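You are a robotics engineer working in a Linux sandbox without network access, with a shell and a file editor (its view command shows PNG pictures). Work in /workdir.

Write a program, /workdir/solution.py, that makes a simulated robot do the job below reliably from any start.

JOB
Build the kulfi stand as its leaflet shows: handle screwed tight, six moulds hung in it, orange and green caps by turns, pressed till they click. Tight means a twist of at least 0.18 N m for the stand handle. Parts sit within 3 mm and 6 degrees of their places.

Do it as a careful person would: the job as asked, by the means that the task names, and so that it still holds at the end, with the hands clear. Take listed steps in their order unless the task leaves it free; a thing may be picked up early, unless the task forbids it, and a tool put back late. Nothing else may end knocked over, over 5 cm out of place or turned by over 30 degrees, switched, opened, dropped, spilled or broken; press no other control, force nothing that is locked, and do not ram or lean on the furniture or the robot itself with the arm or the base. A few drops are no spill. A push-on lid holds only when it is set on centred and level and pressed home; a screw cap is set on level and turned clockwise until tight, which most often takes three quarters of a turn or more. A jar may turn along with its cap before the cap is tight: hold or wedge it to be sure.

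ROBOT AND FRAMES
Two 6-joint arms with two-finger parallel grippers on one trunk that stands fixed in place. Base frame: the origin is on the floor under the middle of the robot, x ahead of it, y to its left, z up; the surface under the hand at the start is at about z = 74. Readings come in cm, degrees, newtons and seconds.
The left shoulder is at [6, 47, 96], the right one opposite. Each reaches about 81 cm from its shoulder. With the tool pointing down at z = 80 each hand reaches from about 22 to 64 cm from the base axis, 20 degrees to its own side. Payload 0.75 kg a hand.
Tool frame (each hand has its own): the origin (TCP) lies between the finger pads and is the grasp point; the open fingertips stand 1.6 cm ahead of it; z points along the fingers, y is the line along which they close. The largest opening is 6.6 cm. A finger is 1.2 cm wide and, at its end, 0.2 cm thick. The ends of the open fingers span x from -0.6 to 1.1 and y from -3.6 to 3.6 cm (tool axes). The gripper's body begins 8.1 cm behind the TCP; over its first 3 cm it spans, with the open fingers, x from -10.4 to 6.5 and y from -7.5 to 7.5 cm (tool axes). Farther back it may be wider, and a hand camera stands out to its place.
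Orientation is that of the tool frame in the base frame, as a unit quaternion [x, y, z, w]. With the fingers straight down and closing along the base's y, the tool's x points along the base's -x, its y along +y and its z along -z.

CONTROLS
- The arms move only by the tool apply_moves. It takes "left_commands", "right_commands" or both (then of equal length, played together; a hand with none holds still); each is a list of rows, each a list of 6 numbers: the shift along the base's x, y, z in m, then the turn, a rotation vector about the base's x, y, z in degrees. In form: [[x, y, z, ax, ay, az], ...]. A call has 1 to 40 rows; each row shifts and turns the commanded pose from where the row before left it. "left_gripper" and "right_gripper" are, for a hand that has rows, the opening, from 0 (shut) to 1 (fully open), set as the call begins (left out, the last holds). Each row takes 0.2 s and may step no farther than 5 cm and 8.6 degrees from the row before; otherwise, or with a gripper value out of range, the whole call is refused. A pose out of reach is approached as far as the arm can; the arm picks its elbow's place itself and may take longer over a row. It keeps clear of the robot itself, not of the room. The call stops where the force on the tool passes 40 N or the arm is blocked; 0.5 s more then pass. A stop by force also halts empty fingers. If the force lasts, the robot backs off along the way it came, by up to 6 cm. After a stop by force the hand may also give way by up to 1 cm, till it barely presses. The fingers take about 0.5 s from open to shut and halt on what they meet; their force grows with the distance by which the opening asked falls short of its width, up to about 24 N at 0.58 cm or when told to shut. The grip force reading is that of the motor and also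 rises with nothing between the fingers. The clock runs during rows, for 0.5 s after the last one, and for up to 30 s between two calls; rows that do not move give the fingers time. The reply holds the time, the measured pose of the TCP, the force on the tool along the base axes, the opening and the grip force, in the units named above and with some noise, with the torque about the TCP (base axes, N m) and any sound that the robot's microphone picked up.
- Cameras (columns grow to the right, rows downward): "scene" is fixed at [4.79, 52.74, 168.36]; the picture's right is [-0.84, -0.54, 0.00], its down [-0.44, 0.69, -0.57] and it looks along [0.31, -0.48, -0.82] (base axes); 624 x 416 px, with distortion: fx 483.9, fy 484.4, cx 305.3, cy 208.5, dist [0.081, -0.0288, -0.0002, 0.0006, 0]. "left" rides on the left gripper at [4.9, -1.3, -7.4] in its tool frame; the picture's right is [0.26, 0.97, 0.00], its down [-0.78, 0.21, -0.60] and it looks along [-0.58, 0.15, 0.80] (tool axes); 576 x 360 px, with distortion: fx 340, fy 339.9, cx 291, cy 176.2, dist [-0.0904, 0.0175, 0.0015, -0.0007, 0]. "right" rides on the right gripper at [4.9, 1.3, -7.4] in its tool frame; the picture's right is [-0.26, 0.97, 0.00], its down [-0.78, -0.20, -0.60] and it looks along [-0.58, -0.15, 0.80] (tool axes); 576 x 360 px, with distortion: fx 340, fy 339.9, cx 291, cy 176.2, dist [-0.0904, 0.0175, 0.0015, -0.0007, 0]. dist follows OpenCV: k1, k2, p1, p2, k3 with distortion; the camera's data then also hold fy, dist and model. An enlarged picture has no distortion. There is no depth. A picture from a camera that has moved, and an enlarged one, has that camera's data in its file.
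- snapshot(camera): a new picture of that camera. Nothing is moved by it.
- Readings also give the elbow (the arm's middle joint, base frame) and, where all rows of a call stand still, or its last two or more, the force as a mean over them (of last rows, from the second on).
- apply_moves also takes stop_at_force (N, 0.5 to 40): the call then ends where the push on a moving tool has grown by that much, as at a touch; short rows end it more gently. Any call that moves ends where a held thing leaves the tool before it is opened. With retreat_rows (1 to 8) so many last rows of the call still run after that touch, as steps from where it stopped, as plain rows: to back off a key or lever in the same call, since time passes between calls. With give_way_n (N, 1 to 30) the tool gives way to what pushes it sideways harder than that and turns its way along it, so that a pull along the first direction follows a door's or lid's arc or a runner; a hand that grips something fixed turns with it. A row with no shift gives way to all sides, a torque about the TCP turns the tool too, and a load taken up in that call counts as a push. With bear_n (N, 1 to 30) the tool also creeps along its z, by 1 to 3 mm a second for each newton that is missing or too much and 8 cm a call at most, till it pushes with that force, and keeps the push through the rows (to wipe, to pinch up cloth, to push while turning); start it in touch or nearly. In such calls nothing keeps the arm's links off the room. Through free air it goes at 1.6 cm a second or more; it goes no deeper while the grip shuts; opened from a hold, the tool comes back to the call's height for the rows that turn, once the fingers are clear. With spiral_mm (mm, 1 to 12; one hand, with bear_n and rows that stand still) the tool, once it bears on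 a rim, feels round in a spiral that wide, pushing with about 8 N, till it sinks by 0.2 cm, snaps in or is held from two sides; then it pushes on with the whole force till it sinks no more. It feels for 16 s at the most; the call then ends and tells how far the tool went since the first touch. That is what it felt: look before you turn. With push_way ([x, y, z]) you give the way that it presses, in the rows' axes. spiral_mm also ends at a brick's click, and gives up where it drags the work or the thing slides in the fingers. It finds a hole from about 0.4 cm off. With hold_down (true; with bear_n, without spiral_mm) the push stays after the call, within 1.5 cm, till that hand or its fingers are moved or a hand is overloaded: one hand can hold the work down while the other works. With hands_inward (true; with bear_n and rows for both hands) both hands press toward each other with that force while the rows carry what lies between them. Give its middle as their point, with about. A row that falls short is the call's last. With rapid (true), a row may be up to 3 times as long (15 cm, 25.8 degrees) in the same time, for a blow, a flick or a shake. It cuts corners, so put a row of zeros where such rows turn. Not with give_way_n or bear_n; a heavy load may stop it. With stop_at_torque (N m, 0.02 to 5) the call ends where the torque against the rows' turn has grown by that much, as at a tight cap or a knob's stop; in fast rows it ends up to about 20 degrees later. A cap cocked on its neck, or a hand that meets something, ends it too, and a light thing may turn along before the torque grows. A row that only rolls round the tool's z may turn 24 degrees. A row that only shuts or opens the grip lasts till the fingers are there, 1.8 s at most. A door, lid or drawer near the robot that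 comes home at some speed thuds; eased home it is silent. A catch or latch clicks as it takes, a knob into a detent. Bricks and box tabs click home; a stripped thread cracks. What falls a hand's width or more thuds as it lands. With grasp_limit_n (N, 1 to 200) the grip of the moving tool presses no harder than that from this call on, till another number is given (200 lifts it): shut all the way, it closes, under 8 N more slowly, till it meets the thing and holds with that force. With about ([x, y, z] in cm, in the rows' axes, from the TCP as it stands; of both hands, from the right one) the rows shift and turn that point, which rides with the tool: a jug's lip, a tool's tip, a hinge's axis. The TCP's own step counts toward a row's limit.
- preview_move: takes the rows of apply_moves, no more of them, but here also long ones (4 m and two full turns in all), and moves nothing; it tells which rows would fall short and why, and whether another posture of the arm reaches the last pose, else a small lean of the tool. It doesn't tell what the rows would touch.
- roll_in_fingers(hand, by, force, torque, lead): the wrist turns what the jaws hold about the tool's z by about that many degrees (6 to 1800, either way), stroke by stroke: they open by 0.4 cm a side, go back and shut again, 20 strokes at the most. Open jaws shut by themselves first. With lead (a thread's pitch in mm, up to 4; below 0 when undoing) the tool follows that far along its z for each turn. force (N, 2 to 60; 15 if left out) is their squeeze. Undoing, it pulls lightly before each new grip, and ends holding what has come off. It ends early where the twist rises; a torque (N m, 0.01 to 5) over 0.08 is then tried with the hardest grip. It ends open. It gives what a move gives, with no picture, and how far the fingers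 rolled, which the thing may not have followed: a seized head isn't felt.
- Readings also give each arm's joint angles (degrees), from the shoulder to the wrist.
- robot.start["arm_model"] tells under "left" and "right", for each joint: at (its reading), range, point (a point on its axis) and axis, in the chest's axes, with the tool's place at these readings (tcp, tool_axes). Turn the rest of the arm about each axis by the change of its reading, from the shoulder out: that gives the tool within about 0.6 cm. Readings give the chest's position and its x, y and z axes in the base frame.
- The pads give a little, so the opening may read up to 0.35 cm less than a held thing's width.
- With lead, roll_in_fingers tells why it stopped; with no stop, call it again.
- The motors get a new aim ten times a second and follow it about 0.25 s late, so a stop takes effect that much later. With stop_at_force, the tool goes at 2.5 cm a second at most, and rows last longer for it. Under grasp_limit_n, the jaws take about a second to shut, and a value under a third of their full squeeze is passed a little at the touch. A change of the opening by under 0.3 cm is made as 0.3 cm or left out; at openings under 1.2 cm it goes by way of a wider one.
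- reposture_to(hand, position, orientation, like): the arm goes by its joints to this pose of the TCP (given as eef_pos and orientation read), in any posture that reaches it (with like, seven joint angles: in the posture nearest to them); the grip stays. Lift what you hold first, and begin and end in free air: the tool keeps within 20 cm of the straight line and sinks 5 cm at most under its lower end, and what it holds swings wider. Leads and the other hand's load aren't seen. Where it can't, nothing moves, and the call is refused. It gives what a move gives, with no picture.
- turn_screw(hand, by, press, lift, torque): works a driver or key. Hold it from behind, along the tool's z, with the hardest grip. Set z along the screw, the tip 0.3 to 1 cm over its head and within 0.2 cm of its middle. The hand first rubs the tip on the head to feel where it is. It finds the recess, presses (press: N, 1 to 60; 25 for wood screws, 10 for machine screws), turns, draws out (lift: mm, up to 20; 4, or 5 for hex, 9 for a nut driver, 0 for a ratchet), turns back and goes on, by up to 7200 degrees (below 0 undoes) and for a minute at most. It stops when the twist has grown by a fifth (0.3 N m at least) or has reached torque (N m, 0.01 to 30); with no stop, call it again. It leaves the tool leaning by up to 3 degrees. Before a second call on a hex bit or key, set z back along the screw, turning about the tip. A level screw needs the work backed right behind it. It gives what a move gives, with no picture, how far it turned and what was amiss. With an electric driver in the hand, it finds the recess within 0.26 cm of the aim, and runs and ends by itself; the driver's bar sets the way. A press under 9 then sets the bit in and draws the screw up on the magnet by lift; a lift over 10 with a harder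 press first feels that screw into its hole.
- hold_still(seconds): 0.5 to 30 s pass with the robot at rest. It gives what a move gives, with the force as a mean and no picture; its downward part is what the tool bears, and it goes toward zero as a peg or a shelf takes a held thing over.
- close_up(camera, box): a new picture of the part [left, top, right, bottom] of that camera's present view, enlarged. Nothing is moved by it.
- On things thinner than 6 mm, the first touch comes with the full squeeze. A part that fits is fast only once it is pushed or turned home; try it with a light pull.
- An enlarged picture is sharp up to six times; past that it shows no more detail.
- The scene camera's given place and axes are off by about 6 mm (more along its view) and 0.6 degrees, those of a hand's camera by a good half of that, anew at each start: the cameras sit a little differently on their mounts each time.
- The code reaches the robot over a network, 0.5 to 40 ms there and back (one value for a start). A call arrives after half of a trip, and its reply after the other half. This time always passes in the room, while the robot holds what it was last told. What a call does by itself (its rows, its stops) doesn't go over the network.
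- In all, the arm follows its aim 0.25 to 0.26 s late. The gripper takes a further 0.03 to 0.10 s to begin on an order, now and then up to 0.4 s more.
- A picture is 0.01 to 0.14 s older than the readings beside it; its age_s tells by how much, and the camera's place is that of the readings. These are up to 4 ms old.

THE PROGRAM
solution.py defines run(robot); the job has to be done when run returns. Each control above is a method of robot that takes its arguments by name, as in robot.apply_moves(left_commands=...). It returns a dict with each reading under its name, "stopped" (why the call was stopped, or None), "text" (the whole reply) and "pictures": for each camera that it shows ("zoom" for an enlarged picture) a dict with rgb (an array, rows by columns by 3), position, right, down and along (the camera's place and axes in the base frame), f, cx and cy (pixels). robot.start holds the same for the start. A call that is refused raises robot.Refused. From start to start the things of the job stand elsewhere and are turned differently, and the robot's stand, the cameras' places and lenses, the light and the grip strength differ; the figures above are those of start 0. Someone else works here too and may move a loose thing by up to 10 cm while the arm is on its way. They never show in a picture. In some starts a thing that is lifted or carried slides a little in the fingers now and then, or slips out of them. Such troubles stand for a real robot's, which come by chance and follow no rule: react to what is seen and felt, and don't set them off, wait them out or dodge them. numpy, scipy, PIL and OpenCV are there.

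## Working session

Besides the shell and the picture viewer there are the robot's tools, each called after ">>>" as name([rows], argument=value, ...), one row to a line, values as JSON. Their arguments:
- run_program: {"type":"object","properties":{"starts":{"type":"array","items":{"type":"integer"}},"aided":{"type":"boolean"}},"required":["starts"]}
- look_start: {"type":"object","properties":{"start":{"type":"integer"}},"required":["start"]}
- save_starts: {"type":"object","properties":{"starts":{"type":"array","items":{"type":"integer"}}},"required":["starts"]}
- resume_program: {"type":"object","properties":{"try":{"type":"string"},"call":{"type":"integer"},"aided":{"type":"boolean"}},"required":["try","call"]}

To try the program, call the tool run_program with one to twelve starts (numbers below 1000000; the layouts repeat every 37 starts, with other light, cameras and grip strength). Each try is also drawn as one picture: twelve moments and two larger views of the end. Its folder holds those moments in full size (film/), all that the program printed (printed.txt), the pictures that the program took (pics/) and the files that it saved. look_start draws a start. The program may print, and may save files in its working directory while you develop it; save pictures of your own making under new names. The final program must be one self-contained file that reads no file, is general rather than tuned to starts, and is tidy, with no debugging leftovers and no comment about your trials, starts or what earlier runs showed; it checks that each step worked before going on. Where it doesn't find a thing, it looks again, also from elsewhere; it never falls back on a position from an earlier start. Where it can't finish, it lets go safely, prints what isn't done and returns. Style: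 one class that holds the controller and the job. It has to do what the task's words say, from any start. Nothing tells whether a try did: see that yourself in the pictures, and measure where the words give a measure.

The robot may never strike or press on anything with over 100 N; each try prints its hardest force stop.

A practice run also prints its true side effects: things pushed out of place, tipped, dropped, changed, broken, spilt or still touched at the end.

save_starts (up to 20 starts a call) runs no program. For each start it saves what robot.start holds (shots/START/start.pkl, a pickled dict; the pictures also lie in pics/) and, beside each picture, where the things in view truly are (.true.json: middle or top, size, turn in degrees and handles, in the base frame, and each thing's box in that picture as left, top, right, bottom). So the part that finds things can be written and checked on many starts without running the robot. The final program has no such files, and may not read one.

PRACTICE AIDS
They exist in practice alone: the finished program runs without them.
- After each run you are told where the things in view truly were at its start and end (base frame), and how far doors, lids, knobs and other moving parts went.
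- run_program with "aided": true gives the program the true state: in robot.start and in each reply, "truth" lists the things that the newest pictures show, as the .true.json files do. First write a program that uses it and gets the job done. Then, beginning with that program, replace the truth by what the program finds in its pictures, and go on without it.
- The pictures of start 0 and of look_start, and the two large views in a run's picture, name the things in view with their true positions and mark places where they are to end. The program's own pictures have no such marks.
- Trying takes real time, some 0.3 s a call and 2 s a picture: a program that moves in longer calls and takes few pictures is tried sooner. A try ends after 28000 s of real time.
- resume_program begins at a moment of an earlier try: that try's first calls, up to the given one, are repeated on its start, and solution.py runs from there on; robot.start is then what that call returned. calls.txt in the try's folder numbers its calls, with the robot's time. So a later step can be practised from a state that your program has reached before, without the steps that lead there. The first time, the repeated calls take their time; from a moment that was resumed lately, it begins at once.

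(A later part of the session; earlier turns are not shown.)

```bash
cd /workdir && cat src/40_finding.py src/50_controller.py
```

```text
# ---------------------------------------------------------------- finding and measuring things

COLOURS = ('black', 'orange', 'green', 'steel')
DIRECTIONS = 8
SEEN = 1 << 16    # a map holds SEEN where the view is free, plus the strength of what it shows


def colour_shares(rgb):
    """How much pixels have each of the COLOURS, from 0 to 1."""
    red, green, blue = np.moveaxis(rgb.astype(np.float32) + 1, -1, 0)
    black = np.minimum((135 - rgb.max(-1).astype(np.float32)) / 35, (0.62 - (red - blue) / red) / 0.12)
    orange = np.minimum(np.minimum(((red - blue) / red - 0.62) / 0.08, (red - 140) / 40), (red / green - 1.1) / 0.1)
    steel = np.minimum((0.5 - (red - blue) / red) / 0.12, (red - 90) / 40)
    return np.clip([black, orange, (green / np.maximum(red, blue) - 1.05) / 0.15, steel], 0, 1)


def shows_colour(part):
    """An upright mould only mirrors the table."""
    return part.shape.colour and (part.kind != 'mould' or tilt_of(part) > 45)


def ground_maps(view, low, size, cell, level, blur):
    """Edge strength by direction, and colours, of a picture laid onto a level plane."""
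    xs, ys = (low[i] + cell * np.arange(size[i]) for i in range(2))
    grid = np.stack([*np.meshgrid(xs, ys, indexing='ij'), np.full(size, level)], -1)
    pixels = project(view, grid)
    if not hasattr(view, 'free'):
        view.free = robot_mask(view)
    free = in_picture(view, pixels) & (sample(view.free, pixels) > 0) & ((grid - view.eye) @ view.frame[:, 2] > 3)
    footprint = cell * view.focal[0] / length(grid.mean((0, 1)) - view.eye)
    rgb = sample(cv2.GaussianBlur(view.rgb, (0, 0), max(0.6, 0.45 * footprint)), pixels)
    lab = cv2.cvtColor(rgb.astype(np.float32) / 255, cv2.COLOR_RGB2Lab)
    dx, dy = (cv2.Sobel(lab, -1, *order, scale=1 / 8) for order in ((0, 1), (1, 0)))
    xx, xy, yy = (dx * dx).sum(-1), (dx * dy).sum(-1), (dy * dy).sum(-1)
    layers = []
    for angle in np.arange(DIRECTIONS) * 2 * np.pi / DIRECTIONS:
        along = (xx + yy + (xx - yy) * np.cos(angle)) / 2 + xy * np.sin(angle)
        edge = np.maximum(xx + yy - 4 * along, 0).astype(np.float32)
        edge = edge / (edge + 2.0 ** 2)
        edge = cv2.GaussianBlur(edge, (0, 0), blur / cell)
        layers.append(0.5 + (edge - 0.8 * cv2.blur(edge, (int(2.5 / cell) | 1,) * 2)) / 2)
    layers += list(0.35 + 0.5 * colour_shares(rgb))
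    return (np.array(layers) * 255 + SEEN).astype(np.int32) * free


def search(kinds, centre, radius, views, step=0.5, rise=0.0):
    """The best-matching rest poses of each kind within a square around the centre: (score, part), best first."""
    cell, level = 0.4 * step, TABLE + 3 + rise
    offsets = np.arange(-radius, radius + step / 2, step)
    shapes = [SHAPES[kind] for kind in kinds]
    reach = radius + 7 + max(BOARD[0] if shape.wires else shape.profile[:, 0].max() for shape in shapes)
    low, count = np.asarray(centre[:2]) - reach, int(2 * reach / cell)
    trials = []
    for kind in kinds:
        for height, tilt, bearings in rest_poses(kind):
            for frame in spin(2, np.array(bearings, float)) @ spin(1, tilt):
                origin = np.array([*centre[:2], height + rise]) - frame[:, 2] * SHAPES[kind].height / 2
                trials.append(thing(kind, origin, frame))
    strength, seen, asked = np.zeros((3, len(trials), len(offsets), len(offsets)), np.float32)
    for view in views:
        maps = ground_maps(view, low, (count, count), cell, level, 0.3 * step).ravel()
        for index, trial in enumerate(trials):
            points, tangents = outline(trial, view.eye, 1.5 if trial.shape.wires else 0.6)
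            sight = points - view.eye
            flat = tangents - sight * (tangents[:, 2:] / sight[:, 2:])
            layer = np.round(bearing(flat) * DIRECTIONS / 180).astype(int) % DIRECTIONS
            if shows_colour(trial):
                tinted = np.tile(trial.shape.tinted, (3, 1)) @ trial.frame.T + trial.origin
                sight = np.r_[sight, tinted - view.eye]
                layer = np.r_[layer, [DIRECTIONS + COLOURS.index(trial.shape.colour)] * len(tinted)]
            scale = (level - view.eye[2]) / np.minimum(sight[:, 2:], -1)
            i, j = (np.clip((view.eye[k] + scale * (sight[:, k:k + 1] + offsets) - low[k]) / cell + 0.5, 0,
                            count - 1).astype(np.int32) for k in range(2))
            total = maps.take(((layer[:, None].astype(np.int32) * count + i) * count)[:, :, None] + j[:, None]).sum(0)
            strength[index] += total % SEEN / 127.5 - total // SEEN
            seen[index] += total // SEEN
            asked[index] += len(layer)
    score = strength / (seen + 0.3 * asked / len(views) + 0.1 * asked)
    found = []
    for kind in kinds:
        chosen = [index for index, trial in enumerate(trials) if trial.kind == kind]
        for upright in (True, False):
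            group = np.array([index for index in chosen if (tilt_of(trials[index]) < 1) == upright], int)
            if not len(group):
                continue
            best = score[group].max(0)
            for i, j in np.argwhere(best == ndimage.maximum_filter(best, int(2.5 / step) | 1)):
                trial = trials[group[score[group, i, j].argmax()]]
                found.append((best[i, j], thing(kind, trial.origin + [offsets[i], offsets[j], 0], trial.frame)))
    return sorted(found, key=lambda entry: -entry[0])


def edge_profiles(part, view, blockers, reach):
    """Across each visible edge of the part, the picture's contrast every half pixel, and how the edge moves there.

    The slopes are pixels per cm of shift and per degree of turn about the part's middle.
    """
    scale = view.focal[0] / length(middle_of(part) - view.eye)
    size = max(part.shape.height, np.ptp(fixed_edges(part.kind, 1.0)[0][:, 0]))
    points, tangents = outline(part, view.eye, round(float(np.clip(5 / scale, size / 45, 1.0)), 1))
    pixels = project(view, points)
    keep = in_picture(view, pixels, 5) & ((points - view.eye) @ view.frame[:, 2] > 2)
    keep[keep] = ~hidden(points[keep], view.eye, view.robot, 0.08)
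    keep[keep] = ~hidden(points[keep], view.eye, blockers, -0.03)
    if keep.sum() < 3:
        return None
    points, tangents, pixels = points[keep], tangents[keep], pixels[keep]
    along = unit(project(view, points + 0.01 * tangents) - pixels)
    across = along[:, ::-1] * [-1, 1]
    span = int(2 * (reach * scale + 4))
    line = pixels[:, None] + np.arange(-span - 1, span + 2)[:, None] / 2 * across[:, None]
    if not hasattr(view, 'lab'):
        view.lab = lab_of(view)
    strips = [sample(view.lab, line + shift * along[:, None]) for shift in (-1.5, 0, 1.5)]
    colours = sum(strips) / 3
    contrast = length(colours[:, 2:] - colours[:, :-2])
    slant = length(strips[2] - strips[0])[:, 1:-1] / 3
    shifts = np.stack([((project(view, points + 0.01 * axis) - pixels) * across).sum(1) / 0.01 for axis in np.eye(3)], 1)
    return Record(contrast=contrast, clean=np.maximum(contrast - 1.5 * slant, 0), span=span, scale=scale,
                  slopes=np.c_[shifts, np.cross(points - middle_of(part), shifts) * np.pi / 180], across=across)


def nearest_edges(profile, width):
    """For each profile, the offset in pixels of the edge that fits best within about the width, and its weight."""
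    contrast, offsets = profile.contrast, np.arange(1 - profile.span, profile.span) / 2
    peak = (contrast[:, 1:-1] >= contrast[:, 2:]) & (contrast[:, 1:-1] > contrast[:, :-2])
    merit = peak * np.sqrt(profile.clean[:, 1:-1]) * np.exp(-0.5 * (offsets / width) ** 2)
    row, best = np.arange(len(merit)), merit.argmax(1)
    a, b, c = (contrast[row, best + k] for k in range(3))
    offset = offsets[best] + 0.25 * np.clip((a - c) / np.minimum(a - 2 * b + c, -1e-6), -1, 1)
    return offset, np.clip((profile.clean[row, best + 1] - 0.7) / 1.5, 0, 1) * (merit.max(1) > 0)


def nudged(part, change):
    """The part shifted by change[:3] and turned about its middle by change[3:]."""
    rotation, middle = turn(change[3:]), middle_of(part)
    return thing(part.kind, middle + change[:3] + rotation @ (part.origin - middle), rotation @ part.frame)


def fit(guess, views, spread, blockers=()):
    """The pose near the guess whose outline matches the views best.

    The columns of spread are the guess's independent uncertainties (shift, turn). The result's support is the
    share of its visible outline that lies on an edge (supports tells it for each view, NaN where too little shows),
    its evidence that outline's count of points, and its doubt the uncertainty of its middle.
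    """
    part, moved = nudged(guess, np.zeros(6)), np.zeros(spread.shape[1])
    extent = length(fixed_edges(part.kind, 1.0)[0] - UP * part.shape.height / 2).max()
    wander = max(length(spread[:3].T).max(), np.radians(length(spread[3:].T).max()) * extent / 2)
    chance = np.random.default_rng(0)
    supports = np.full(len(views), np.nan)
    for stage in (1, 0.5, 0, 0, 0):
        per_view = [edge_profiles(part, view, blockers, 3 * wander * stage + 0.1) for view in views]
        profiles = [p for p in per_view if p]
        if not profiles:
            return thing(part.kind, guess.origin, guess.frame, support=0.0, supports=supports, evidence=0, doubt=np.inf)
        slopes = np.concatenate([p.slopes for p in profiles]) @ spread
        if stage:
            moved = moved + best_change(profiles, slopes, moved, stage, wander, chance)
        else:
            change, covariance, matched = refined_change(profiles, slopes, moved)
            moved = moved + change
        part = nudged(guess, spread @ moved)
    shares = np.split(matched, np.cumsum([len(p.clean) for p in profiles])[:-1])
    supports[[bool(p) for p in per_view]] = [share.mean() if len(share) >= 10 else np.nan for share in shares]
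    doubt = np.sqrt(np.linalg.eigvalsh(spread[:3] @ covariance @ spread[:3].T)[-1])
    return thing(part.kind, part.origin, part.frame, support=matched.mean(), supports=supports, evidence=len(matched),
                 doubt=doubt)


def best_change(profiles, slopes, moved, stage, wander, chance):
    """A coarse fit: tries ever closer sets of pose changes against the blurred edge profiles."""
    best = np.zeros((1, len(moved)))
    spans = np.concatenate([np.full(len(p.clean), p.span) for p in profiles])
    starts = np.cumsum(2 * spans + 1) - spans - 1
    for width in stage * np.array([1.2, 0.7, 0.4, 0.2, 0.1]):
        table = []
        for p in profiles:
            edge = p.clean ** 2 / (p.clean ** 2 + 1.5 ** 2) * (0.6 + 0.4 * p.clean / (p.clean + 6))
            edge = edge * (p.contrast >= 0.9 * ndimage.maximum_filter1d(p.contrast, 5, axis=1))
            sigma = max(1.5, 0.4 * width * wander * p.scale)
            table.append(ndimage.gaussian_filter1d(edge, sigma, axis=1).ravel() * sigma ** 0.7)
        tries = np.r_[best, (best[:, None] + width * chance.normal(size=(len(best), 600 // len(best), len(moved))))
                      .reshape(-1, len(moved))]
        cells = np.clip(np.rint(2 * tries @ slopes.T).astype(int), -spans, spans) + starts
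        merit = np.concatenate(table)[cells].mean(1) * (1 - 0.008 * ((tries + moved) ** 2).sum(1))
        best = tries[np.argsort(-merit)[:10]]
    return best[0]


def refined_change(profiles, slopes, moved):
    """A least-squares step to the nearest edges, in which each picture may be off by its calibration."""
    offsets, weights = joined([nearest_edges(p, max(1.5, 0.06 * p.scale)) for p in profiles])
    tolerance = np.concatenate([np.full(len(p.clean), max(0.7, 0.03 * p.scale)) for p in profiles])
    slack = np.zeros((len(slopes), 2 * len(profiles)))
    first = 0
    for k, p in enumerate(profiles):
        slack[first:first + len(p.across), 2 * k:2 * k + 2] = p.across * max(0.25, 0.03 * p.scale)
        first += len(p.across)
    slopes = np.c_[slopes, slack]
    change, prior = np.zeros(slopes.shape[1]), np.r_[moved, np.zeros(slack.shape[1])]
    for _ in range(5):
        miss = (offsets - slopes @ change) / tolerance
        weight = 0.5 * weights / (1 + miss ** 2) / tolerance ** 2
        covariance = np.linalg.inv(slopes.T @ (slopes * weight[:, None]) + np.eye(len(change)))
        change = covariance @ (slopes.T @ (weight * offsets) - prior)
    count = len(moved)
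    return change[:count], covariance[:count, :count], weights * np.exp(-0.25 * miss ** 2)


def loose_spread(part, shift=0.35):
    """Uncertainty of a thing found in a rest pose."""
    if tilt_of(part) > 45:
        level = unit(np.cross(UP, part.frame[:, 2]))
        return np.c_[np.diag([shift, shift, 0.4, 0, 0, 0])[:, :3], np.r_[0, 0, 0, 6 * UP], np.r_[0, 0, 0, 7 * level]]
    lean = 6 if part.kind.endswith(' cap') else 0.1 if part.shape.wires else 1
    yaw = 1 if part.shape.wires else 2.5 if part.kind == 'disc' else 0.01
    return np.diag([shift, shift, 0.4, lean, lean, yaw])


def tint_of(part, views, blockers=()):
    """How well the part has its kind's colour in the views, from 0 to 1."""
    if not shows_colour(part):
        return 1.0
    points, shares = part.shape.tinted @ part.frame.T + part.origin, []
    for view in views:
        pixels = project(view, points)
        seen = in_picture(view, pixels) & ~hidden(points + unit(view.eye - points), view.eye, [*view.robot, *blockers])
        shares += list(colour_shares(sample(view.rgb, pixels[None])[0])[COLOURS.index(part.shape.colour)][seen])
    return float(np.mean(shares)) if shares else 0.0


def views_of(point, views, count):
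    """The views that show a place best, as far as they do at all."""
    probes = point + np.r_[[np.zeros(3)], 5 * heading(60.0 * np.arange(6))]
    merits = [(in_picture(view, project(view, probes)) & ((probes - view.eye) @ view.frame[:, 2] > 3)
               & ~hidden(probes, view.eye, view.robot)).mean() * unit(view.eye - point)[2]
              / np.sqrt(length(view.eye - point)) for view in views]
    return [views[index] for index in np.argsort(merits)[::-1][:count] if merits[index] > 0]


# ---------------------------------------------------------------- controller and job

SURVEY = (    # point looked at (x, y to the arm's own side), distance, azimuth to the middle, lean, roll
    ((58, 36), 44, 15, 40, 20), ((56, 4), 42, 45, 42, 0), ((54, 34), 48, -5, 30, -40), ((45, 30), 41, 55, 15, 30),
    ((50, 22), 45, 25, 30, -70), ((50, 12), 48, 55, 30, -40), ((38, 44), 46, 35, 10, -60), ((30, 40), 48, 45, 15, -40),
    ((54, 16), 40, 72, 45, 0), ((44, 8), 46, 40, 20, 25), ((34, 4), 46, 60, 15, 50), ((54, 22), 40, -22, 45, 0),
    ((52, 22), 45, 25, 30, 70), ((44, 38), 46, 35, 15, 80), ((52, 44), 48, -40, 0, 70))
PARTS = {'foot': 1, 'disc': 1, 'orange cap': 3, 'green cap': 3, 'handle': 1, 'sleeve': 1, 'mould': 6}
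SURE = {('foot', False): 0.62, ('disc', False): 0.42, ('orange cap', False): 0.55, ('green cap', False): 0.55,
        ('handle', False): 0.45, ('handle', True): 0.45, ('sleeve', False): 0.55, ('sleeve', True): 0.55,
        ('mould', False): 0.45, ('mould', True): 0.42}
TIGHTEST = 0.12
SQUEEZE = {}
WEIGHTS = {'foot': 3.0, 'disc': 3.0, 'mould': 1.0}    # newtons that the hand bears; the foot is only slid
LYING_TILTS = {'sleeve': 90, 'handle': 86.5, 'mould': 79}
HANG = 5.6    # how far a mould's tip hangs below the top of its hole
DETOUR_COST = 3.0
PECKS = np.r_[np.zeros((2, 3)), 0.22 * heading(np.array([0, 120, 240.0]))]
TIGHT, STROKE = 0.18, 145
ROD_SEATS = {'sleeve': 1.2, 'disc': 7.0, 'handle': 9.0}
THREAD = 0.5
CAPS = ('orange cap', 'green cap')
CAP_DEPTH, HARDEST_PRESS = 1.2, 33
LIFTS = {'mould': 7.5, 'sleeve': 11, 'disc': 5.5}    # what takes a part out of its hole or off the rod


class KulfiBuilder:
    """Drives both arms, keeps a model of what is on the table, and does the job."""

    def __init__(self, robot):
        self.robot = robot
        self.arms = [Record(name=name, side=side, errors=np.zeros(15), held=None, hold=None, trim=np.zeros((2, 6)))
                     for name, side in (('left', -1), ('right', 1))]
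        self.left, self.right = self.arms
        self.note(robot.start)
        for arm in self.arms:
            arm.aim, arm.grip, arm.astray = arm.q.copy(), arm.gap, True
        self.parts, self.views, self.lenses = [], [], {}
        self.rack = self.cap_board = self.table_edge = None
        self.scenery, self.leaflet, self.keep_free = np.zeros((0, 3)), [], np.zeros((0, 3))
        self.chance = np.random.default_rng(0)
        self.heard, self.tight = '', False

    # ------------------------------------------------------------ readings and calibrated poses

    def note(self, reply):
        self.reply = reply
        for arm in self.arms:
            frame = Rotation.from_quat(reply[arm.name + '_orientation']).as_matrix()
            arm.q = inverse(arm.side, np.array(reply[arm.name + '_eef_pos'], float), frame)
            joints = np.delete(reply[arm.name + '_joint angles'], 2)
            if abs(arm.q - joints).max() > 3:
                arm.q = joints
            arm.gap = reply[arm.name + '_finger_gap']
            arm.force, arm.torque = (np.array(reply[arm.name + name]) for name in ('_contact_force', '_ft_torque'))

    def call(self, control, **arguments):
        reply = getattr(self.robot, control)(**arguments)
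        if 'left_eef_pos' in reply:
            self.note(reply)
        self.heard += str(reply.get('heard', ''))
        for arm in self.arms if reply['stopped'] else ():    # a stop resets the commands of both arms
            arm.aim, arm.astray = arm.q.copy(), True
        return reply

    def other(self, arm):
        return self.right if arm is self.left else self.left

    def links(self, arm, q=None):
        """True TCP, tool frame, elbow and wrist at the present or given readings."""
        tcp, frame, elbow, wrist = forward(arm.side, (arm.q if q is None else q) + arm.errors[:6])
        return tcp + arm.errors[6:9], frame, elbow + arm.errors[6:9], wrist + arm.errors[6:9]

    def tool(self, arm, q=None):
        return self.links(arm, q)[:2]

    def joints_for(self, arm, tcp, frame):
        return inverse(arm.side, tcp - arm.errors[6:9], frame) - arm.errors[:6]

    def arm_bodies(self, arm):
        """Gripper and forearm as convex bodies where they are now."""
        tcp, frame, elbow, wrist = self.links(arm)
        return ([placed(body, tcp, frame) for body in gripper(arm.side, round(arm.gap * 10))]
                + [placed(FOREARM_BODY, elbow, frame_along(unit(wrist - elbow)))])

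    # ------------------------------------------------------------ moving

    def follow(self, arm, path, speed=1.0, grip=None, touching=False, settle=0, push=0.0, **options):
        """Runs through joint waypoints, leading each joint by its play. False if the robot stopped early."""
        weight = (WEIGHTS.get(arm.held.kind, 0) if arm.held else 0) - push
        edges = joint_play(arm.q, weight) + arm.trim
        slack = (arm.q - arm.aim - edges[0]) / (edges[1] - edges[0])
        if touching or abs(path[-1] - arm.q).max() > 8:
            slack = np.clip(slack, 0, 1)
        aims, last, run = [arm.aim], arm.q, np.zeros(6)
        for q in path:
            step = q - last
            run = np.where(step * run >= 0, run + step, step)
            slack = np.clip(slack - step / 0.25, np.minimum(slack, 0), np.maximum(slack, 1))
            edges = joint_play(q, weight) + arm.trim
            aims.append(q - edges[0] - slack * (edges[1] - edges[0]))
            last = q
        if not self.command(arm, aims, speed, grip, settle, **options):
            return False
        if not touching and weight < 2 and not arm.astray:
            miss = np.clip(arm.trim + arm.q - last, -0.5, 0.5) - arm.trim
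            arm.trim += 0.5 * miss * [(run > 0.4) & (slack <= 0), (run < -0.4) & (slack >= 1)]
            arm.trim[1] = np.maximum(arm.trim[1], arm.trim[0] - 0.8 * np.ptp(joint_play(last), axis=0))
        return True

    def command(self, arm, aims, speed=1.0, grip=None, settle=0, **options):
        """Sends joint commands as rows of tool steps. False if the robot stopped early or can't follow them."""
        tcps, frames = forward(arm.side, np.array(aims))[:2]
        angles = np.maximum(length(turns_between(frames)), abs(np.diff(aims, axis=0))[:, 5])
        counts = np.maximum(length(np.diff(tcps, axis=0)) / 4.3, angles / 8.0) / speed
        aims = np.concatenate([aims[:1], *(np.linspace(a, b, int(count) + 2)[1:]
                                           for a, b, count in zip(aims, aims[1:], counts)), *[aims[-1:]] * settle])
        tcps, frames = forward(arm.side, aims)[:2]
        rows = np.c_[np.diff(tcps, axis=0) / 100, turns_between(frames)]
        if grip is not None:
            arm.grip = grip
            options[arm.name + '_gripper'] = float(np.clip(grip / FULL_GAP, 0, 1))
        for first in range(0, len(rows), 40):
            batch = {arm.name + '_commands': rows[first:first + 40].tolist()}
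            if rows.any() and 'fall short' in self.call('preview_move', **batch)['text']:
                return False
            reply = self.call('apply_moves', **batch, **options)
            if reply['stopped']:
                return False
            arm.aim = aims[min(first + 40, len(rows))]
            if 'out of reach' in reply['text'] or abs(arm.q - arm.aim).max() > 15:
                arm.aim, arm.astray = arm.q - joint_play(arm.q).mean(0), True
                self.reposture(arm, arm.aim)
                return False
        return True

    def sweep(self, arm, start, end, speed=1.0):
        """Waypoints of an even joint move that starts and ends gently."""
        tcps, frames = self.tool(arm, np.linspace(start, end, 9))
        rows = max(length(np.diff(tcps, axis=0)).sum() / 4.0, length(turns_between(frames)).sum() / 7.5) / speed
        count = int(rows) + 2
        pace = np.minimum(np.minimum(np.arange(count), np.arange(count)[::-1]) + 0.5, 1)
        return start + (np.cumsum(pace) / pace.sum())[:, None] * (end - start)

    def reposture(self, arm, q):
        """Goes to joint angles by the robot's own planner, after which the commanded pose is known exactly."""
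        tcp, frame = forward(arm.side, q)[:2]
        try:
            reply = self.call('reposture_to', hand=arm.name, position=list(tcp), like=list(np.insert(q, 2, 0)),
                              orientation=list(Rotation.from_matrix(frame).as_quat()))
        except self.robot.Refused:
            return False
        if not reply['stopped']:
            arm.aim, arm.astray = q, False
        return not reply['stopped']

    # ------------------------------------------------------------ pictures and calibration

    def picture(self, arm, zoom=None):
        """A picture of a hand's camera, or of a box in it, with the camera's calibrated pose."""
        if zoom is None:
            shot = self.call('snapshot', camera=arm.name)['pictures'][arm.name]
        else:
            shot = self.call('close_up', camera=arm.name, box=[int(side) for side in zoom])['pictures']['zoom']
        frame = Rotation.from_matrix(np.c_[shot['right'], shot['down'], shot['along']]).as_matrix()
        view = Record(rgb=shot['rgb'], side=arm.side, q=arm.q, read_pose=(np.array(shot['position'], float), frame),
                      focal=np.array([shot['f'], shot.get('fy', shot['f'])]), centre=np.array([shot['cx'], shot['cy']]),
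                      distortion=np.array(shot.get('dist', np.zeros(5)), float),
                      postures=[(each.q, each.gap) for each in self.arms])
        return self.register(view)

    def register(self, view):
        """Sets a view's camera pose, and the robot's bodies in it, by the present calibration."""
        view.eye, view.frame = camera_pose(view.side, self.arms[view.side > 0].errors, view.q, *view.read_pose)
        view.robot = [PLATFORM]
        for arm, (q, gap) in zip(self.arms, view.postures):
            bodies = self.arm_bodies(Record(side=arm.side, errors=arm.errors, q=q, gap=gap))
            view.robot += bodies[:2] if arm.side == view.side else bodies
        if view.distortion.any():
            tcp, frame = self.tool(self.arms[view.side > 0], view.q)
            self.lenses[view.side] = Record(**{**vars(view), 'eye': (view.eye - tcp) @ frame, 'frame': frame.T @ view.frame})
        return view

    def survey(self):
        """Pictures of the table from many wrist postures; both arms end at home."""
        for arm in sorted(self.arms, key=lambda each: abs(self.tool(each)[0][1])):
            if not self.reposture(arm, HOME):
                self.follow(arm, self.sweep(arm, arm.q, HOME))
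            self.command(arm, [arm.aim] * 2, grip=FULL_GAP)
        for arm in self.arms:
            for (x, y), distance, azimuth, lean, roll in SURVEY:
                pose = aimed_camera(arm.side, np.array([x, -arm.side * y, 76]), distance, arm.side * azimuth, lean,
                                    -arm.side * roll)
                if self.follow(arm, self.sweep(arm, arm.q, self.joints_for(arm, *pose)), settle=2):
                    view = self.picture(arm)
                    view.features = keypoints(view)
                    self.views.append(view)
            self.follow(arm, self.sweep(arm, arm.q, HOME))

    def calibrate(self):
        """Finds the arms' errors and the fixed things, and sets the height so that the boards lie where they do."""
        errors, _, points = bundle_adjust(self.views, np.array([arm.errors for arm in self.arms]))
        self.set_errors(errors)
        self.rack = self.find_fixture('rack', (52, 27), 20)
        self.cap_board = self.find_fixture('cap board', (50, -27), 20)
        rise = BOARD_TOP - (self.rack.origin[2] + self.cap_board.origin[2]) / 2
        errors[:, 8] += rise
        self.set_errors(errors)
        self.rack.origin[2] = self.cap_board.origin[2] = BOARD_TOP
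        between = (self.rack.origin + self.cap_board.origin) / 2
        self.table_edge = self.find_fixture('table edge', between - (BOARD[0] + 8) * X, 5)
        self.table_edge.origin[2] = TABLE
        self.find_scenery(points + rise * UP)

    def set_errors(self, errors):
        for arm, found in zip(self.arms, errors):
            arm.errors = found.copy()
        for view in self.views:
            self.register(view)

    def find_fixture(self, kind, centre, radius):
        views = views_of(np.array([*centre[:2], TABLE]), self.views, 12)
        guesses = [guess for _, guess in search([kind], centre, radius, views[:8], 0.8)[:4]]
        return max((fit(guess, views, loose_spread(guess, 0.5)) for guess in guesses), key=lambda part: part.support)

    def find_scenery(self, points):
        """Notes the board's pegs, the things beside it and the leaflet, from the triangulated features."""
        points = points[((points > [15, -200, TABLE + 1.2]) & (points < [110, 200, 112])).all(1)]
        points = points[(length(points[:, None] - points) < 4).sum(1) >= 4]
        beside = points[((points - self.rack.origin) @ self.rack.frame[:, 1] > BOARD[1] + 3) & (points[:, 2] < 82)]
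        self.scenery = np.r_[beside, PEGS.reshape(-1, 3) @ self.rack.frame.T + self.rack.origin]
        behind = points[points[:, 0] > min(self.rack.origin[0], self.cap_board.origin[0]) + BOARD[0]]
        if len(behind) < 20:
            return
        corners = behind[np.random.default_rng(0).integers(len(behind), size=(3, 400))]
        normals = unit(np.cross(corners[1] - corners[0], corners[2] - corners[0]))
        on = (abs(behind @ normals.T - (corners[0] * normals).sum(1)) < 0.5) & (abs(normals[:, 0]) > 0.5)
        sheet = behind[on[:, on.sum(0).argmax()]]
        centre = sheet.mean(0)
        normal = np.linalg.svd(sheet - centre, full_matrices=False)[2][2]
        frame = resting_frame(normal * np.sign(normal[0]))
        low, high = ((sheet - centre) @ frame).min(0), ((sheet - centre) @ frame).max(0)
        high[0] = (TABLE - centre[2]) / frame[2, 0]
        grid = box(np.arange(high[0], low[0] - 4, -1.2), np.arange(low[1] - 3, high[1] + 4, 1.2), (0,))
        self.scenery = np.r_[self.scenery, grid @ frame.T + centre]
        self.leaflet = [placed(hull(box((low[0], high[0]), (low[1], high[1]), (0, 8))), centre, frame)]
```

```bash
cd /workdir && cat src/55_world.py src/60_planning.py
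```

```text
    # ------------------------------------------------------------ what is where

    def ground(self, points):
        """Height of the table or board under points."""
        height = np.full(points.shape[:-1], TABLE)
        for board in (self.rack, self.cap_board):
            height[(abs((points - board.origin) @ board.frame[:, :2]) < np.array(BOARD) + 0.3).all(-1)] = BOARD_TOP
        return height

    def others(self, *but):
        """The parts that lie or stand somewhere, and the rack."""
        return [self.rack] + [part for part in self.parts if part.place not in ('hand', 'lost')
                              and not any(part is each for each in but)]

    def blockers(self, part, *but):
        """Bodies that may hide the part."""
        return self.leaflet + bodies_of(other for other in self.others(part, *but)
                                        if length((other.origin - part.origin)[:2]) < 30)

    def obstacles(self, *but):
        return np.concatenate([self.scenery] + [skin_of(part) for part in self.others(*but)])

    def rate(self, guess, views, replaces=None):
        """Fits a guess, and rates by outline and colour how sure it is that such a part is there."""
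        blockers = self.blockers(guess, replaces)
        found = fit(guess, views, loose_spread(guess), blockers)
        found.rating = (found.support * (0.4 + 0.6 * min(1, 1.4 * tint_of(found, views, blockers)))
                        * found.evidence / (found.evidence + 8) / SURE[found.kind, tilt_of(found) > 45])
        lowest = skin_of(found)[:, 2].min()
        if self.overlaps(found, replaces) or not (TABLE - 0.6 < lowest < BOARD_TOP + 1.2 or self.nested(found)):
            found.rating = 0.0
        return found

    def holes(self):
        """The middles of the holes in which moulds may hang: those of the rack, then those of the fitted disc."""
        return np.concatenate([np.array([middle for middle, _ in each.shape.holes]) @ each.frame.T + each.origin
                               for each in [self.rack, *self.fitted('disc')]])

    def nests(self, kind):
        """The origins at which a kind of part may stand in a hole, on the rod or on a mould."""
        if kind == 'mould':
            return list(self.holes() - HANG * UP)
        if kind in CAPS:
            return [top_of(mould) - CAP_DEPTH * UP for mould in self.fitted('mould')]
        return [point_on(foot, ROD_SEATS[kind] + up) for foot in self.fitted('foot') for up in (0, 1, 2) if kind != 'foot']

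    def nested(self, part):
        return tilt_of(part) < 20 and any(length(nest + part.shape.height / 2 * UP - middle_of(part)) < 1.2
                                          for nest in self.nests(part.kind))

    def part_named(self, kind):
        return next(part for part in self.parts if part.kind == kind)

    def fitted(self, *kinds):
        return [part for part in self.parts if part.kind in kinds and part.place == 'fitted']

    def unfitted(self, *kinds):
        return [part for part in self.parts if part.kind in kinds and part.place != 'fitted']

    def free_holes(self, *but):
        moulds = [point_on(part, HANG) for part in self.others(*but) if part.kind == 'mould']
        return [hole for hole in self.holes() if all(length(hole - mould) > 3 for mould in moulds)]

    def hole_spots(self, holes):
        return [thing('mould', hole - HANG * UP, np.eye(3), way=np.outer([1, 3, 5, LIFTS['mould']], UP)) for hole in holes]

    def overlaps(self, found, replaces=None):
        """Whether a part would lie in the same space as a known one."""
        core = np.array([point_on(found, share * found.shape.height) for share in (0.1, 0.3, 0.5, 0.7, 0.9)])
        nested = self.nested(found)
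        near = [other for other in self.others(replaces) if length(other.origin - found.origin) < 30
                and (other.shape.height == found.shape.height or not nested)]
        return any(distance_to(body, core).min() < 0.3 for body in bodies_of(near) + self.leaflet)

    def guesses(self, kinds, views, centres):
        """Rest poses that match the views in the squares around the centres, best first."""
        found = []
        for centre in centres:
            best = views_of(np.array([*centre[:2], TABLE + 2]), views, 6)
            found += search(kinds, centre, 8, best)[:25 * len(kinds)] if best else []
        return [guess for _, guess in sorted(found, key=lambda entry: -entry[0])]

    def candidates(self, kind, guesses, views, count, replaces=None):
        """The first guesses of a kind that don't clash with known parts, fitted and sorted by their rating."""
        rated = []
        for guess in guesses:
            if len(rated) == count:
                break
            if guess.kind == kind and not self.overlaps(guess, replaces) and not any(
                    length(middle_of(guess) - middle_of(other)) < 1 and angle_between(
                        guess.frame[:, 2], other.frame[:, 2]) < 20 for other in rated):
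                rated.append(self.rate(guess, views_of(middle_of(guess), views, 8), replaces))
        return sorted(rated, key=lambda found: -found.rating)

    def table_tiles(self):
        front = self.table_edge.origin[0]
        return box(front + np.array([7, 23, 39]), self.rack.origin[1] + np.arange(22, -80, -16), (0,))

    def take_stock(self):
        """Finds every part in the survey pictures; the doubtful ones get a close look."""
        guesses = self.guesses(list(PARTS), self.views, self.table_tiles())
        for kind, count in PARTS.items():
            for found in self.candidates(kind, guesses, self.views, 160 if kind == 'mould' else 12):
                if count and found.rating > 0.5 and not self.overlaps(found):
                    self.parts.append(thing(kind, found.origin, found.frame, misses=0,
                                            place='loose' if found.rating > 1 else 'doubtful'))
                    count -= 1
            board = self.cap_board if kind in (*CAPS, 'disc') else self.rack
            self.parts += [thing(kind, board.origin - 3 * X, np.eye(3), misses=0, place='lost') for _ in range(count)]

    # ------------------------------------------------------------ planning

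    def surroundings(self, arm, *but):
        """Points that the arm has to keep clear of."""
        other = self.other(arm)
        load = [skin_of(carried(other.hold, *self.tool(other)))] if other.held else []
        return np.concatenate([self.obstacles(*but), skin_of_bodies(self.arm_bodies(other)), *load])

    def room(self, bodies, origin, frame, points, raised=0.0):
        """How far bodies, given in a frame, stay from the points and the ground.

        Beside the mould board, where other things lie, the ground counts as raised. Elsewhere it may come closer.
        """
        local = (points - origin) @ frame
        corners = np.concatenate([body.corners for body in bodies])
        local = local[((local > corners.min(0) - 3) & (local < corners.max(0) + 3)).all(1)]
        corners = corners @ frame.T + origin
        beside = (corners - self.rack.origin) @ self.rack.frame[:, 1] > BOARD[1] + 4
        above = (corners[:, 2] - self.ground(corners) - raised * beside).min()
        return min(above + np.clip(1.5 * above, 0, 0.35), *(distance_to(body, local).min(initial=3) for body in bodies))

    def hand_room(self, arm, q, gap, points):
        """The least room that fingers, gripper and forearm have in a posture."""
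        tcp, frame, elbow, wrist = self.links(arm, q)
        bodies = gripper(arm.side, round(gap * 10))
        forearm = frame_along(unit(wrist - elbow))
        return min(self.room(bodies[:2], tcp, frame, points), self.room(bodies[2:], tcp, frame, points, 4.5) - 0.3,
                   self.room([FOREARM_BODY], elbow, forearm, points[points[:, 2] > wrist[2] - 8]) - 0.5,
                   base_room(arm.side, q))

    def travel_room(self, arm, q, points):
        """The least room of the hand and what it holds; a load away from the table counts as having none."""
        room = self.hand_room(arm, q, arm.gap, points)
        if arm.held is None:
            return room
        load = carried(arm.hold, *self.tool(arm, q))
        inside = min((middle_of(load) - self.table_edge.origin) @ self.table_edge.frame[:, 0],
                     (middle_of(load) - self.cap_board.origin) @ self.cap_board.frame[:, 1] + BOARD[1] + 3)
        return min(room, inside, self.room(load.shape.bodies, load.origin, load.frame, points, 4.5))

    def route(self, arm, goal, margin):
        """The shortest chain of joint postures to the goal that keeps a margin, or None."""
        points = self.surroundings(arm)
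        ends = np.array([arm.q, goal])
        tcps, frames = self.tool(arm, ends)
        inward = unit((shoulder(arm.side) - tcps) * [1, 1, 0])
        vias = [self.joints_for(arm, tcps + up * UP + back * inward, frames) for up in (3, 7, 12, 19) for back in (0, 7)]
        vias += [self.joints_for(arm, tcps - back * frames[:, :, 2], frames) for back in (5, 12)]
        chance = np.random.default_rng(0)
        between = ends[0] + chance.random((40, 1)) * (ends[1] - ends[0])
        vias += [between + chance.normal([0, -15, -5, 0, 0, 0], [12, 12, 18, 20, 20, 20], (40, 6)), [HOME]]
        nodes = np.array([*ends] + [q for q in np.concatenate(vias)
                                    if joint_room(q) > 0 and self.travel_room(arm, q, points) > margin])
        places = self.tool(arm, nodes)[0]
        cost = (length(places[:, None] - places) + 0.15 * length(nodes[:, None] - nodes) + 3
                + 0.4 * np.maximum(places[:, 2], places[:, None, 2]) - 0.4 * TABLE)
        end_rooms = np.array([self.travel_room(arm, q, points) for q in ends])

        @lru_cache(None)
        def is_free(i, j):
            for q in self.sweep(arm, nodes[i], nodes[j], 0.4):
                needed = min(margin, (end_rooms - 0.25 + 0.15 * length(self.tool(arm, q)[0] - tcps)).min())
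                if self.travel_room(arm, q, points) < needed:
                    return False
            return True

        while True:
            before = dijkstra(cost, indices=1, return_predecessors=True)[1]
            if before[0] < 0:
                return None
            chain = [0]
            while chain[-1] != 1 and is_free(chain[-1], before[chain[-1]]):
                chain.append(before[chain[-1]])
            if chain[-1] == 1:
                return nodes[chain]
            cost[chain[-1], before[chain[-1]]] = cost[before[chain[-1]], chain[-1]] = 0

    def way_out(self, part):
        """Shifts that take a part from where it lies up into free air, first sideways if it lies under something."""
        if self.nested(part):
            return np.outer(np.linspace(1, LIFTS.get(part.kind, 4), 4), UP)
        points = self.obstacles(part)
        start = min(0.3, self.room(part.shape.bodies, part.origin + 0.5 * UP, part.frame, points))
        best, best_room = None, -np.inf
        for distance, azimuth in [(0, 0), *product((1.5, 3, 5, 7), range(0, 360, 30))]:
            aside = [0.5 * UP + share * distance * heading(azimuth) for share in (0.33, 0.67, 1)]
            way = np.array(aside[:3 if distance else 0] + [aside[-1] + up * UP for up in (0.7, 2, 4)])
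            room = min(self.room(part.shape.bodies, part.origin + shift, part.frame, points)
                       for shift in [*way, way[-1] + 2 * UP])
            if room > start - 0.15:
                return way
            if room > best_room:
                best, best_room = way, room
        return best

    def spots_of(self, part):
        """Where a part is, as spots to take it from; either end of a lying sleeve may be its top."""
        way = self.way_out(part)
        poses = [(part.origin, part.frame[:, 2])]
        if part.kind == 'sleeve':
            poses.append((top_of(part), -part.frame[:, 2]))
        return [thing(part.kind, origin, resting_frame(axis), way=way, misses=part.misses) for origin, axis in poses]

    def visits(self, arm, hold, spots):
        """The ways to have a held thing at one of the spots that the joints allow, cheapest first.

        Each has the postures on the way in with open fingers, and those on the way out with the thing.
        """
        found = []
        for spot in spots:
            tcps, tools = tool_for(hold, spot.origin, spot.frame @ spin(2, np.arange(0, 360, 15.0)))
            places = np.concatenate([tcps[:, None] - BACK[:, None] * tools[:, None, :, 2], tcps[:, None] + spot.way], 1)
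            qs = self.joints_for(arm, places, tools[:, None])
            spare = joint_room(qs).min(1)
            cost = (0.008 * angle_between(tools[:, :, 2], -UP) + 4 * tools[:, 2, 1] ** 2 + np.maximum(2 - spare / 7, 0) ** 2
                    + 0.001 * length(qs[:, 0] - HOME) + getattr(spot, 'cost', 0)
                    + getattr(spot, 'misses', 0) * self.chance.exponential(1.5, len(qs)))
            found += [Record(arm=arm, hold=hold, spot=spot, cost=cost[k], tcp=tcps[k], frame=tools[k],
                             empty=qs[k, :len(BACK)], laden=qs[k, len(BACK):])
                      for k in np.flatnonzero((spare > 1) & (np.ptp(qs, axis=1).max(1) < 90))]
        return sorted(found, key=lambda visit: visit.cost)

    def best_visit(self, visits, points, limit=np.inf):
        """The visit that is cheapest once its tightness is counted, with the opening that suits it; or None."""
        best = None
        for visit in visits:
            if visit.cost >= limit:
                break
            arm, width = visit.arm, width_of(visit.hold)
            near = points[length(points - visit.tcp) < 45]
            for spare in (1.6, 1.1, 0.7):
                room = self.hand_room(arm, visit.empty[0], width + spare, near)
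                for q in visit.empty[1:] if room > TIGHTEST else ():
                    room = min(room, self.hand_room(arm, q, width + spare, near))
                for q in visit.laden if room > TIGHTEST else ():
                    room = min(room, self.hand_room(arm, q, width, near))
                cost = visit.cost + max(2.4 - 4 * room, 0) ** 2 + 0.3 * (1.6 - spare)
                if room > TIGHTEST and cost < limit:
                    best, limit = Record(**{**vars(visit), 'cost': cost, 'opening': width + spare}), cost
                if room > spare / 2 - 0.35 or room < -0.85:
                    break
        return best

    def plan_transfer(self, part, starts, goals, limit=np.inf):
        """The cheapest way to take a part from one of some spots to one of some others with one grasp, or None."""
        options = []
        for arm in self.arms:
            points = self.obstacles(part)
            for hold, cost in holds_for(part.kind):
                takes = self.visits(arm, hold, starts)
                puts = takes and self.visits(arm, hold, goals)
                if puts:
                    options.append((cost + takes[0].cost + puts[0].cost, cost, takes, puts, points))
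        best = None
        for least, cost, takes, puts, points in sorted(options, key=lambda option: option[0]):
            if least >= limit:
                break
            take = self.best_visit(takes, points, limit - cost - puts[0].cost)
            put = take and self.best_visit(puts, points, limit - cost - take.cost)
            if put:
                limit = cost + take.cost + put.cost
                best = Record(take=take, put=put, cost=limit)
        return best

    def free_sites(self, radius, *but):
        """Level places on the table with free ground around them, and how much more room each has."""
        edge = self.table_edge
        sites = box(np.arange(radius + 0.7, 42, 1.0), np.arange(-45, 46, 1.0), (0,)) @ edge.frame.T + edge.origin
        rims = self.ground(sites[:, None] + (radius + 0.2) * heading(np.arange(0, 360, 15.0)))
        sites[:, 2] = rims[:, 0]
        sites = sites[(np.ptp(rims, axis=1) == 0) & ((sites - self.rack.origin) @ self.rack.frame[:, 1] < BOARD[1])
                      & ((sites - self.cap_board.origin) @ self.cap_board.frame[:, 1] > -BOARD[1])]
        spare = KDTree(np.r_[self.obstacles(*but), self.keep_free][:, :2]).query(sites[:, :2])[0] - radius
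        return sites[spare > 0.4], spare[spare > 0.4]

    def parking_spots(self, part):
        """Spots where a part may be put down, to be taken anew with another grasp or by the other hand."""
        lying = part.kind in LYING_TILTS
        radius = part.shape.height / 2 + 1 if lying else part.shape.profile[:, 0].max() + 0.3
        frames = [] if part.kind == 'mould' else [np.eye(3)]
        frames += list(spin(2, np.arange(0, 360, 45.0)) @ spin(1, LYING_TILTS[part.kind])) if lying else []
        sites, spare = self.free_sites(radius, part)
        left, right = (length((sites - shoulder(arm.side))[:, :2]) for arm in self.arms)
        cost = 0.1 * np.maximum(3 - spare, 0) ** 2 + 0.2 * np.maximum(self.table_edge.origin[0] + 10 - sites[:, 0], 0)
        spots = self.hole_spots(self.free_holes(part)) if part.kind == 'mould' else []
        for reach in [np.maximum(left, right), left, right][:len(sites)] * (2 if lying else 5):
            best = (cost + 0.1 * np.maximum(reach - 45, 0)).argmin()
            for frame in frames:
                offset = part.shape.height / 2 * frame[:, 2] * [1, 1, 0] + (part.shape.skin @ frame[2]).min() * UP
                spots.append(thing(part.kind, sites[best] - offset, frame, way=np.outer([1, 4], UP)))
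            cost = cost + 5 * (length(sites - sites[best]) < (8 if lying else 4))
        return spots

    def plan_move(self, parts, goals):
        """The cheapest transfer of one of the parts to a goal, or else to a spot from which it gets there; or None."""
        best, limit = None, np.inf
        starts = [self.spots_of(part) for part in parts]
        for part, spots in zip(parts, starts):
            plan = self.plan_transfer(part, spots, goals, limit)
            if plan:
                best, limit = Record(part=part, direct=True, **vars(plan)), plan.cost
        for part, spots in zip(parts, starts):
            if limit < DETOUR_COST + 2 or (best and not best.direct):
                break
            stops = [spot for spot in self.parking_spots(part) if length(middle_of(spot) - middle_of(part)) > 2
                     or angle_between(spot.frame[:, 2], part.frame[:, 2]) > 30]
            for spot in stops:
                onward = self.plan_transfer(part, [spot], goals, min(limit - DETOUR_COST, 9))
                spot.cost = onward.cost + DETOUR_COST if onward else np.inf
            plan = self.plan_transfer(part, spots, [spot for spot in stops if spot.cost < limit], limit)
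            if plan:
                best = Record(part=part, direct=False, **vars(plan))
        return best

    def viewpoints(self, arm, point, distances, leans, seen):
        """Free postures from which the arm's camera sees a point: near the present one, unlike the views seen."""
        grid = np.array(list(product(distances, range(0, 360, 15), leans, range(0, 360, 20))), float).T
        tcps, frames = aimed_camera(arm.side, point, *grid)
        qs, eyes = self.joints_for(arm, tcps, frames), tcps + frames @ lens_place(arm.side)
        cost = (0.004 * length(qs - arm.q) + 0.02 * grid[0] + np.maximum(1 - joint_room(qs) / 12, 0)
                + 0.15 * self.chance.random(len(qs)))
        for view in seen:
            cost += 4 * np.maximum(1 - angle_between(eyes - point, view.eye - point) / 70, 0)
        other = self.other(arm)
        bodies = bodies_of(part for part in self.others() if length(skin_of(part) - point).min() > 2.3)
        bodies += [PLATFORM, *self.leaflet, *(self.arm_bodies(other)[2:] if other.held else [])]
        points = self.surroundings(arm) if other.held else self.obstacles()
        probes = point + 1.2 * np.r_[np.zeros((1, 3)), heading(90.0 * np.arange(4)), [UP]]
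        given = []
        for covered, k in product((1, 4, 6), [k for k in np.argsort(cost) if joint_room(qs[k]) > 3][:400]):
            if (all(length(qs[k] - q) > 30 for q in given) and hidden(probes, eyes[k], bodies).sum() <= covered
                    and self.hand_room(arm, qs[k], FULL_GAP, points) > 2.3):
                given.append(qs[k])
                yield qs[k]
```

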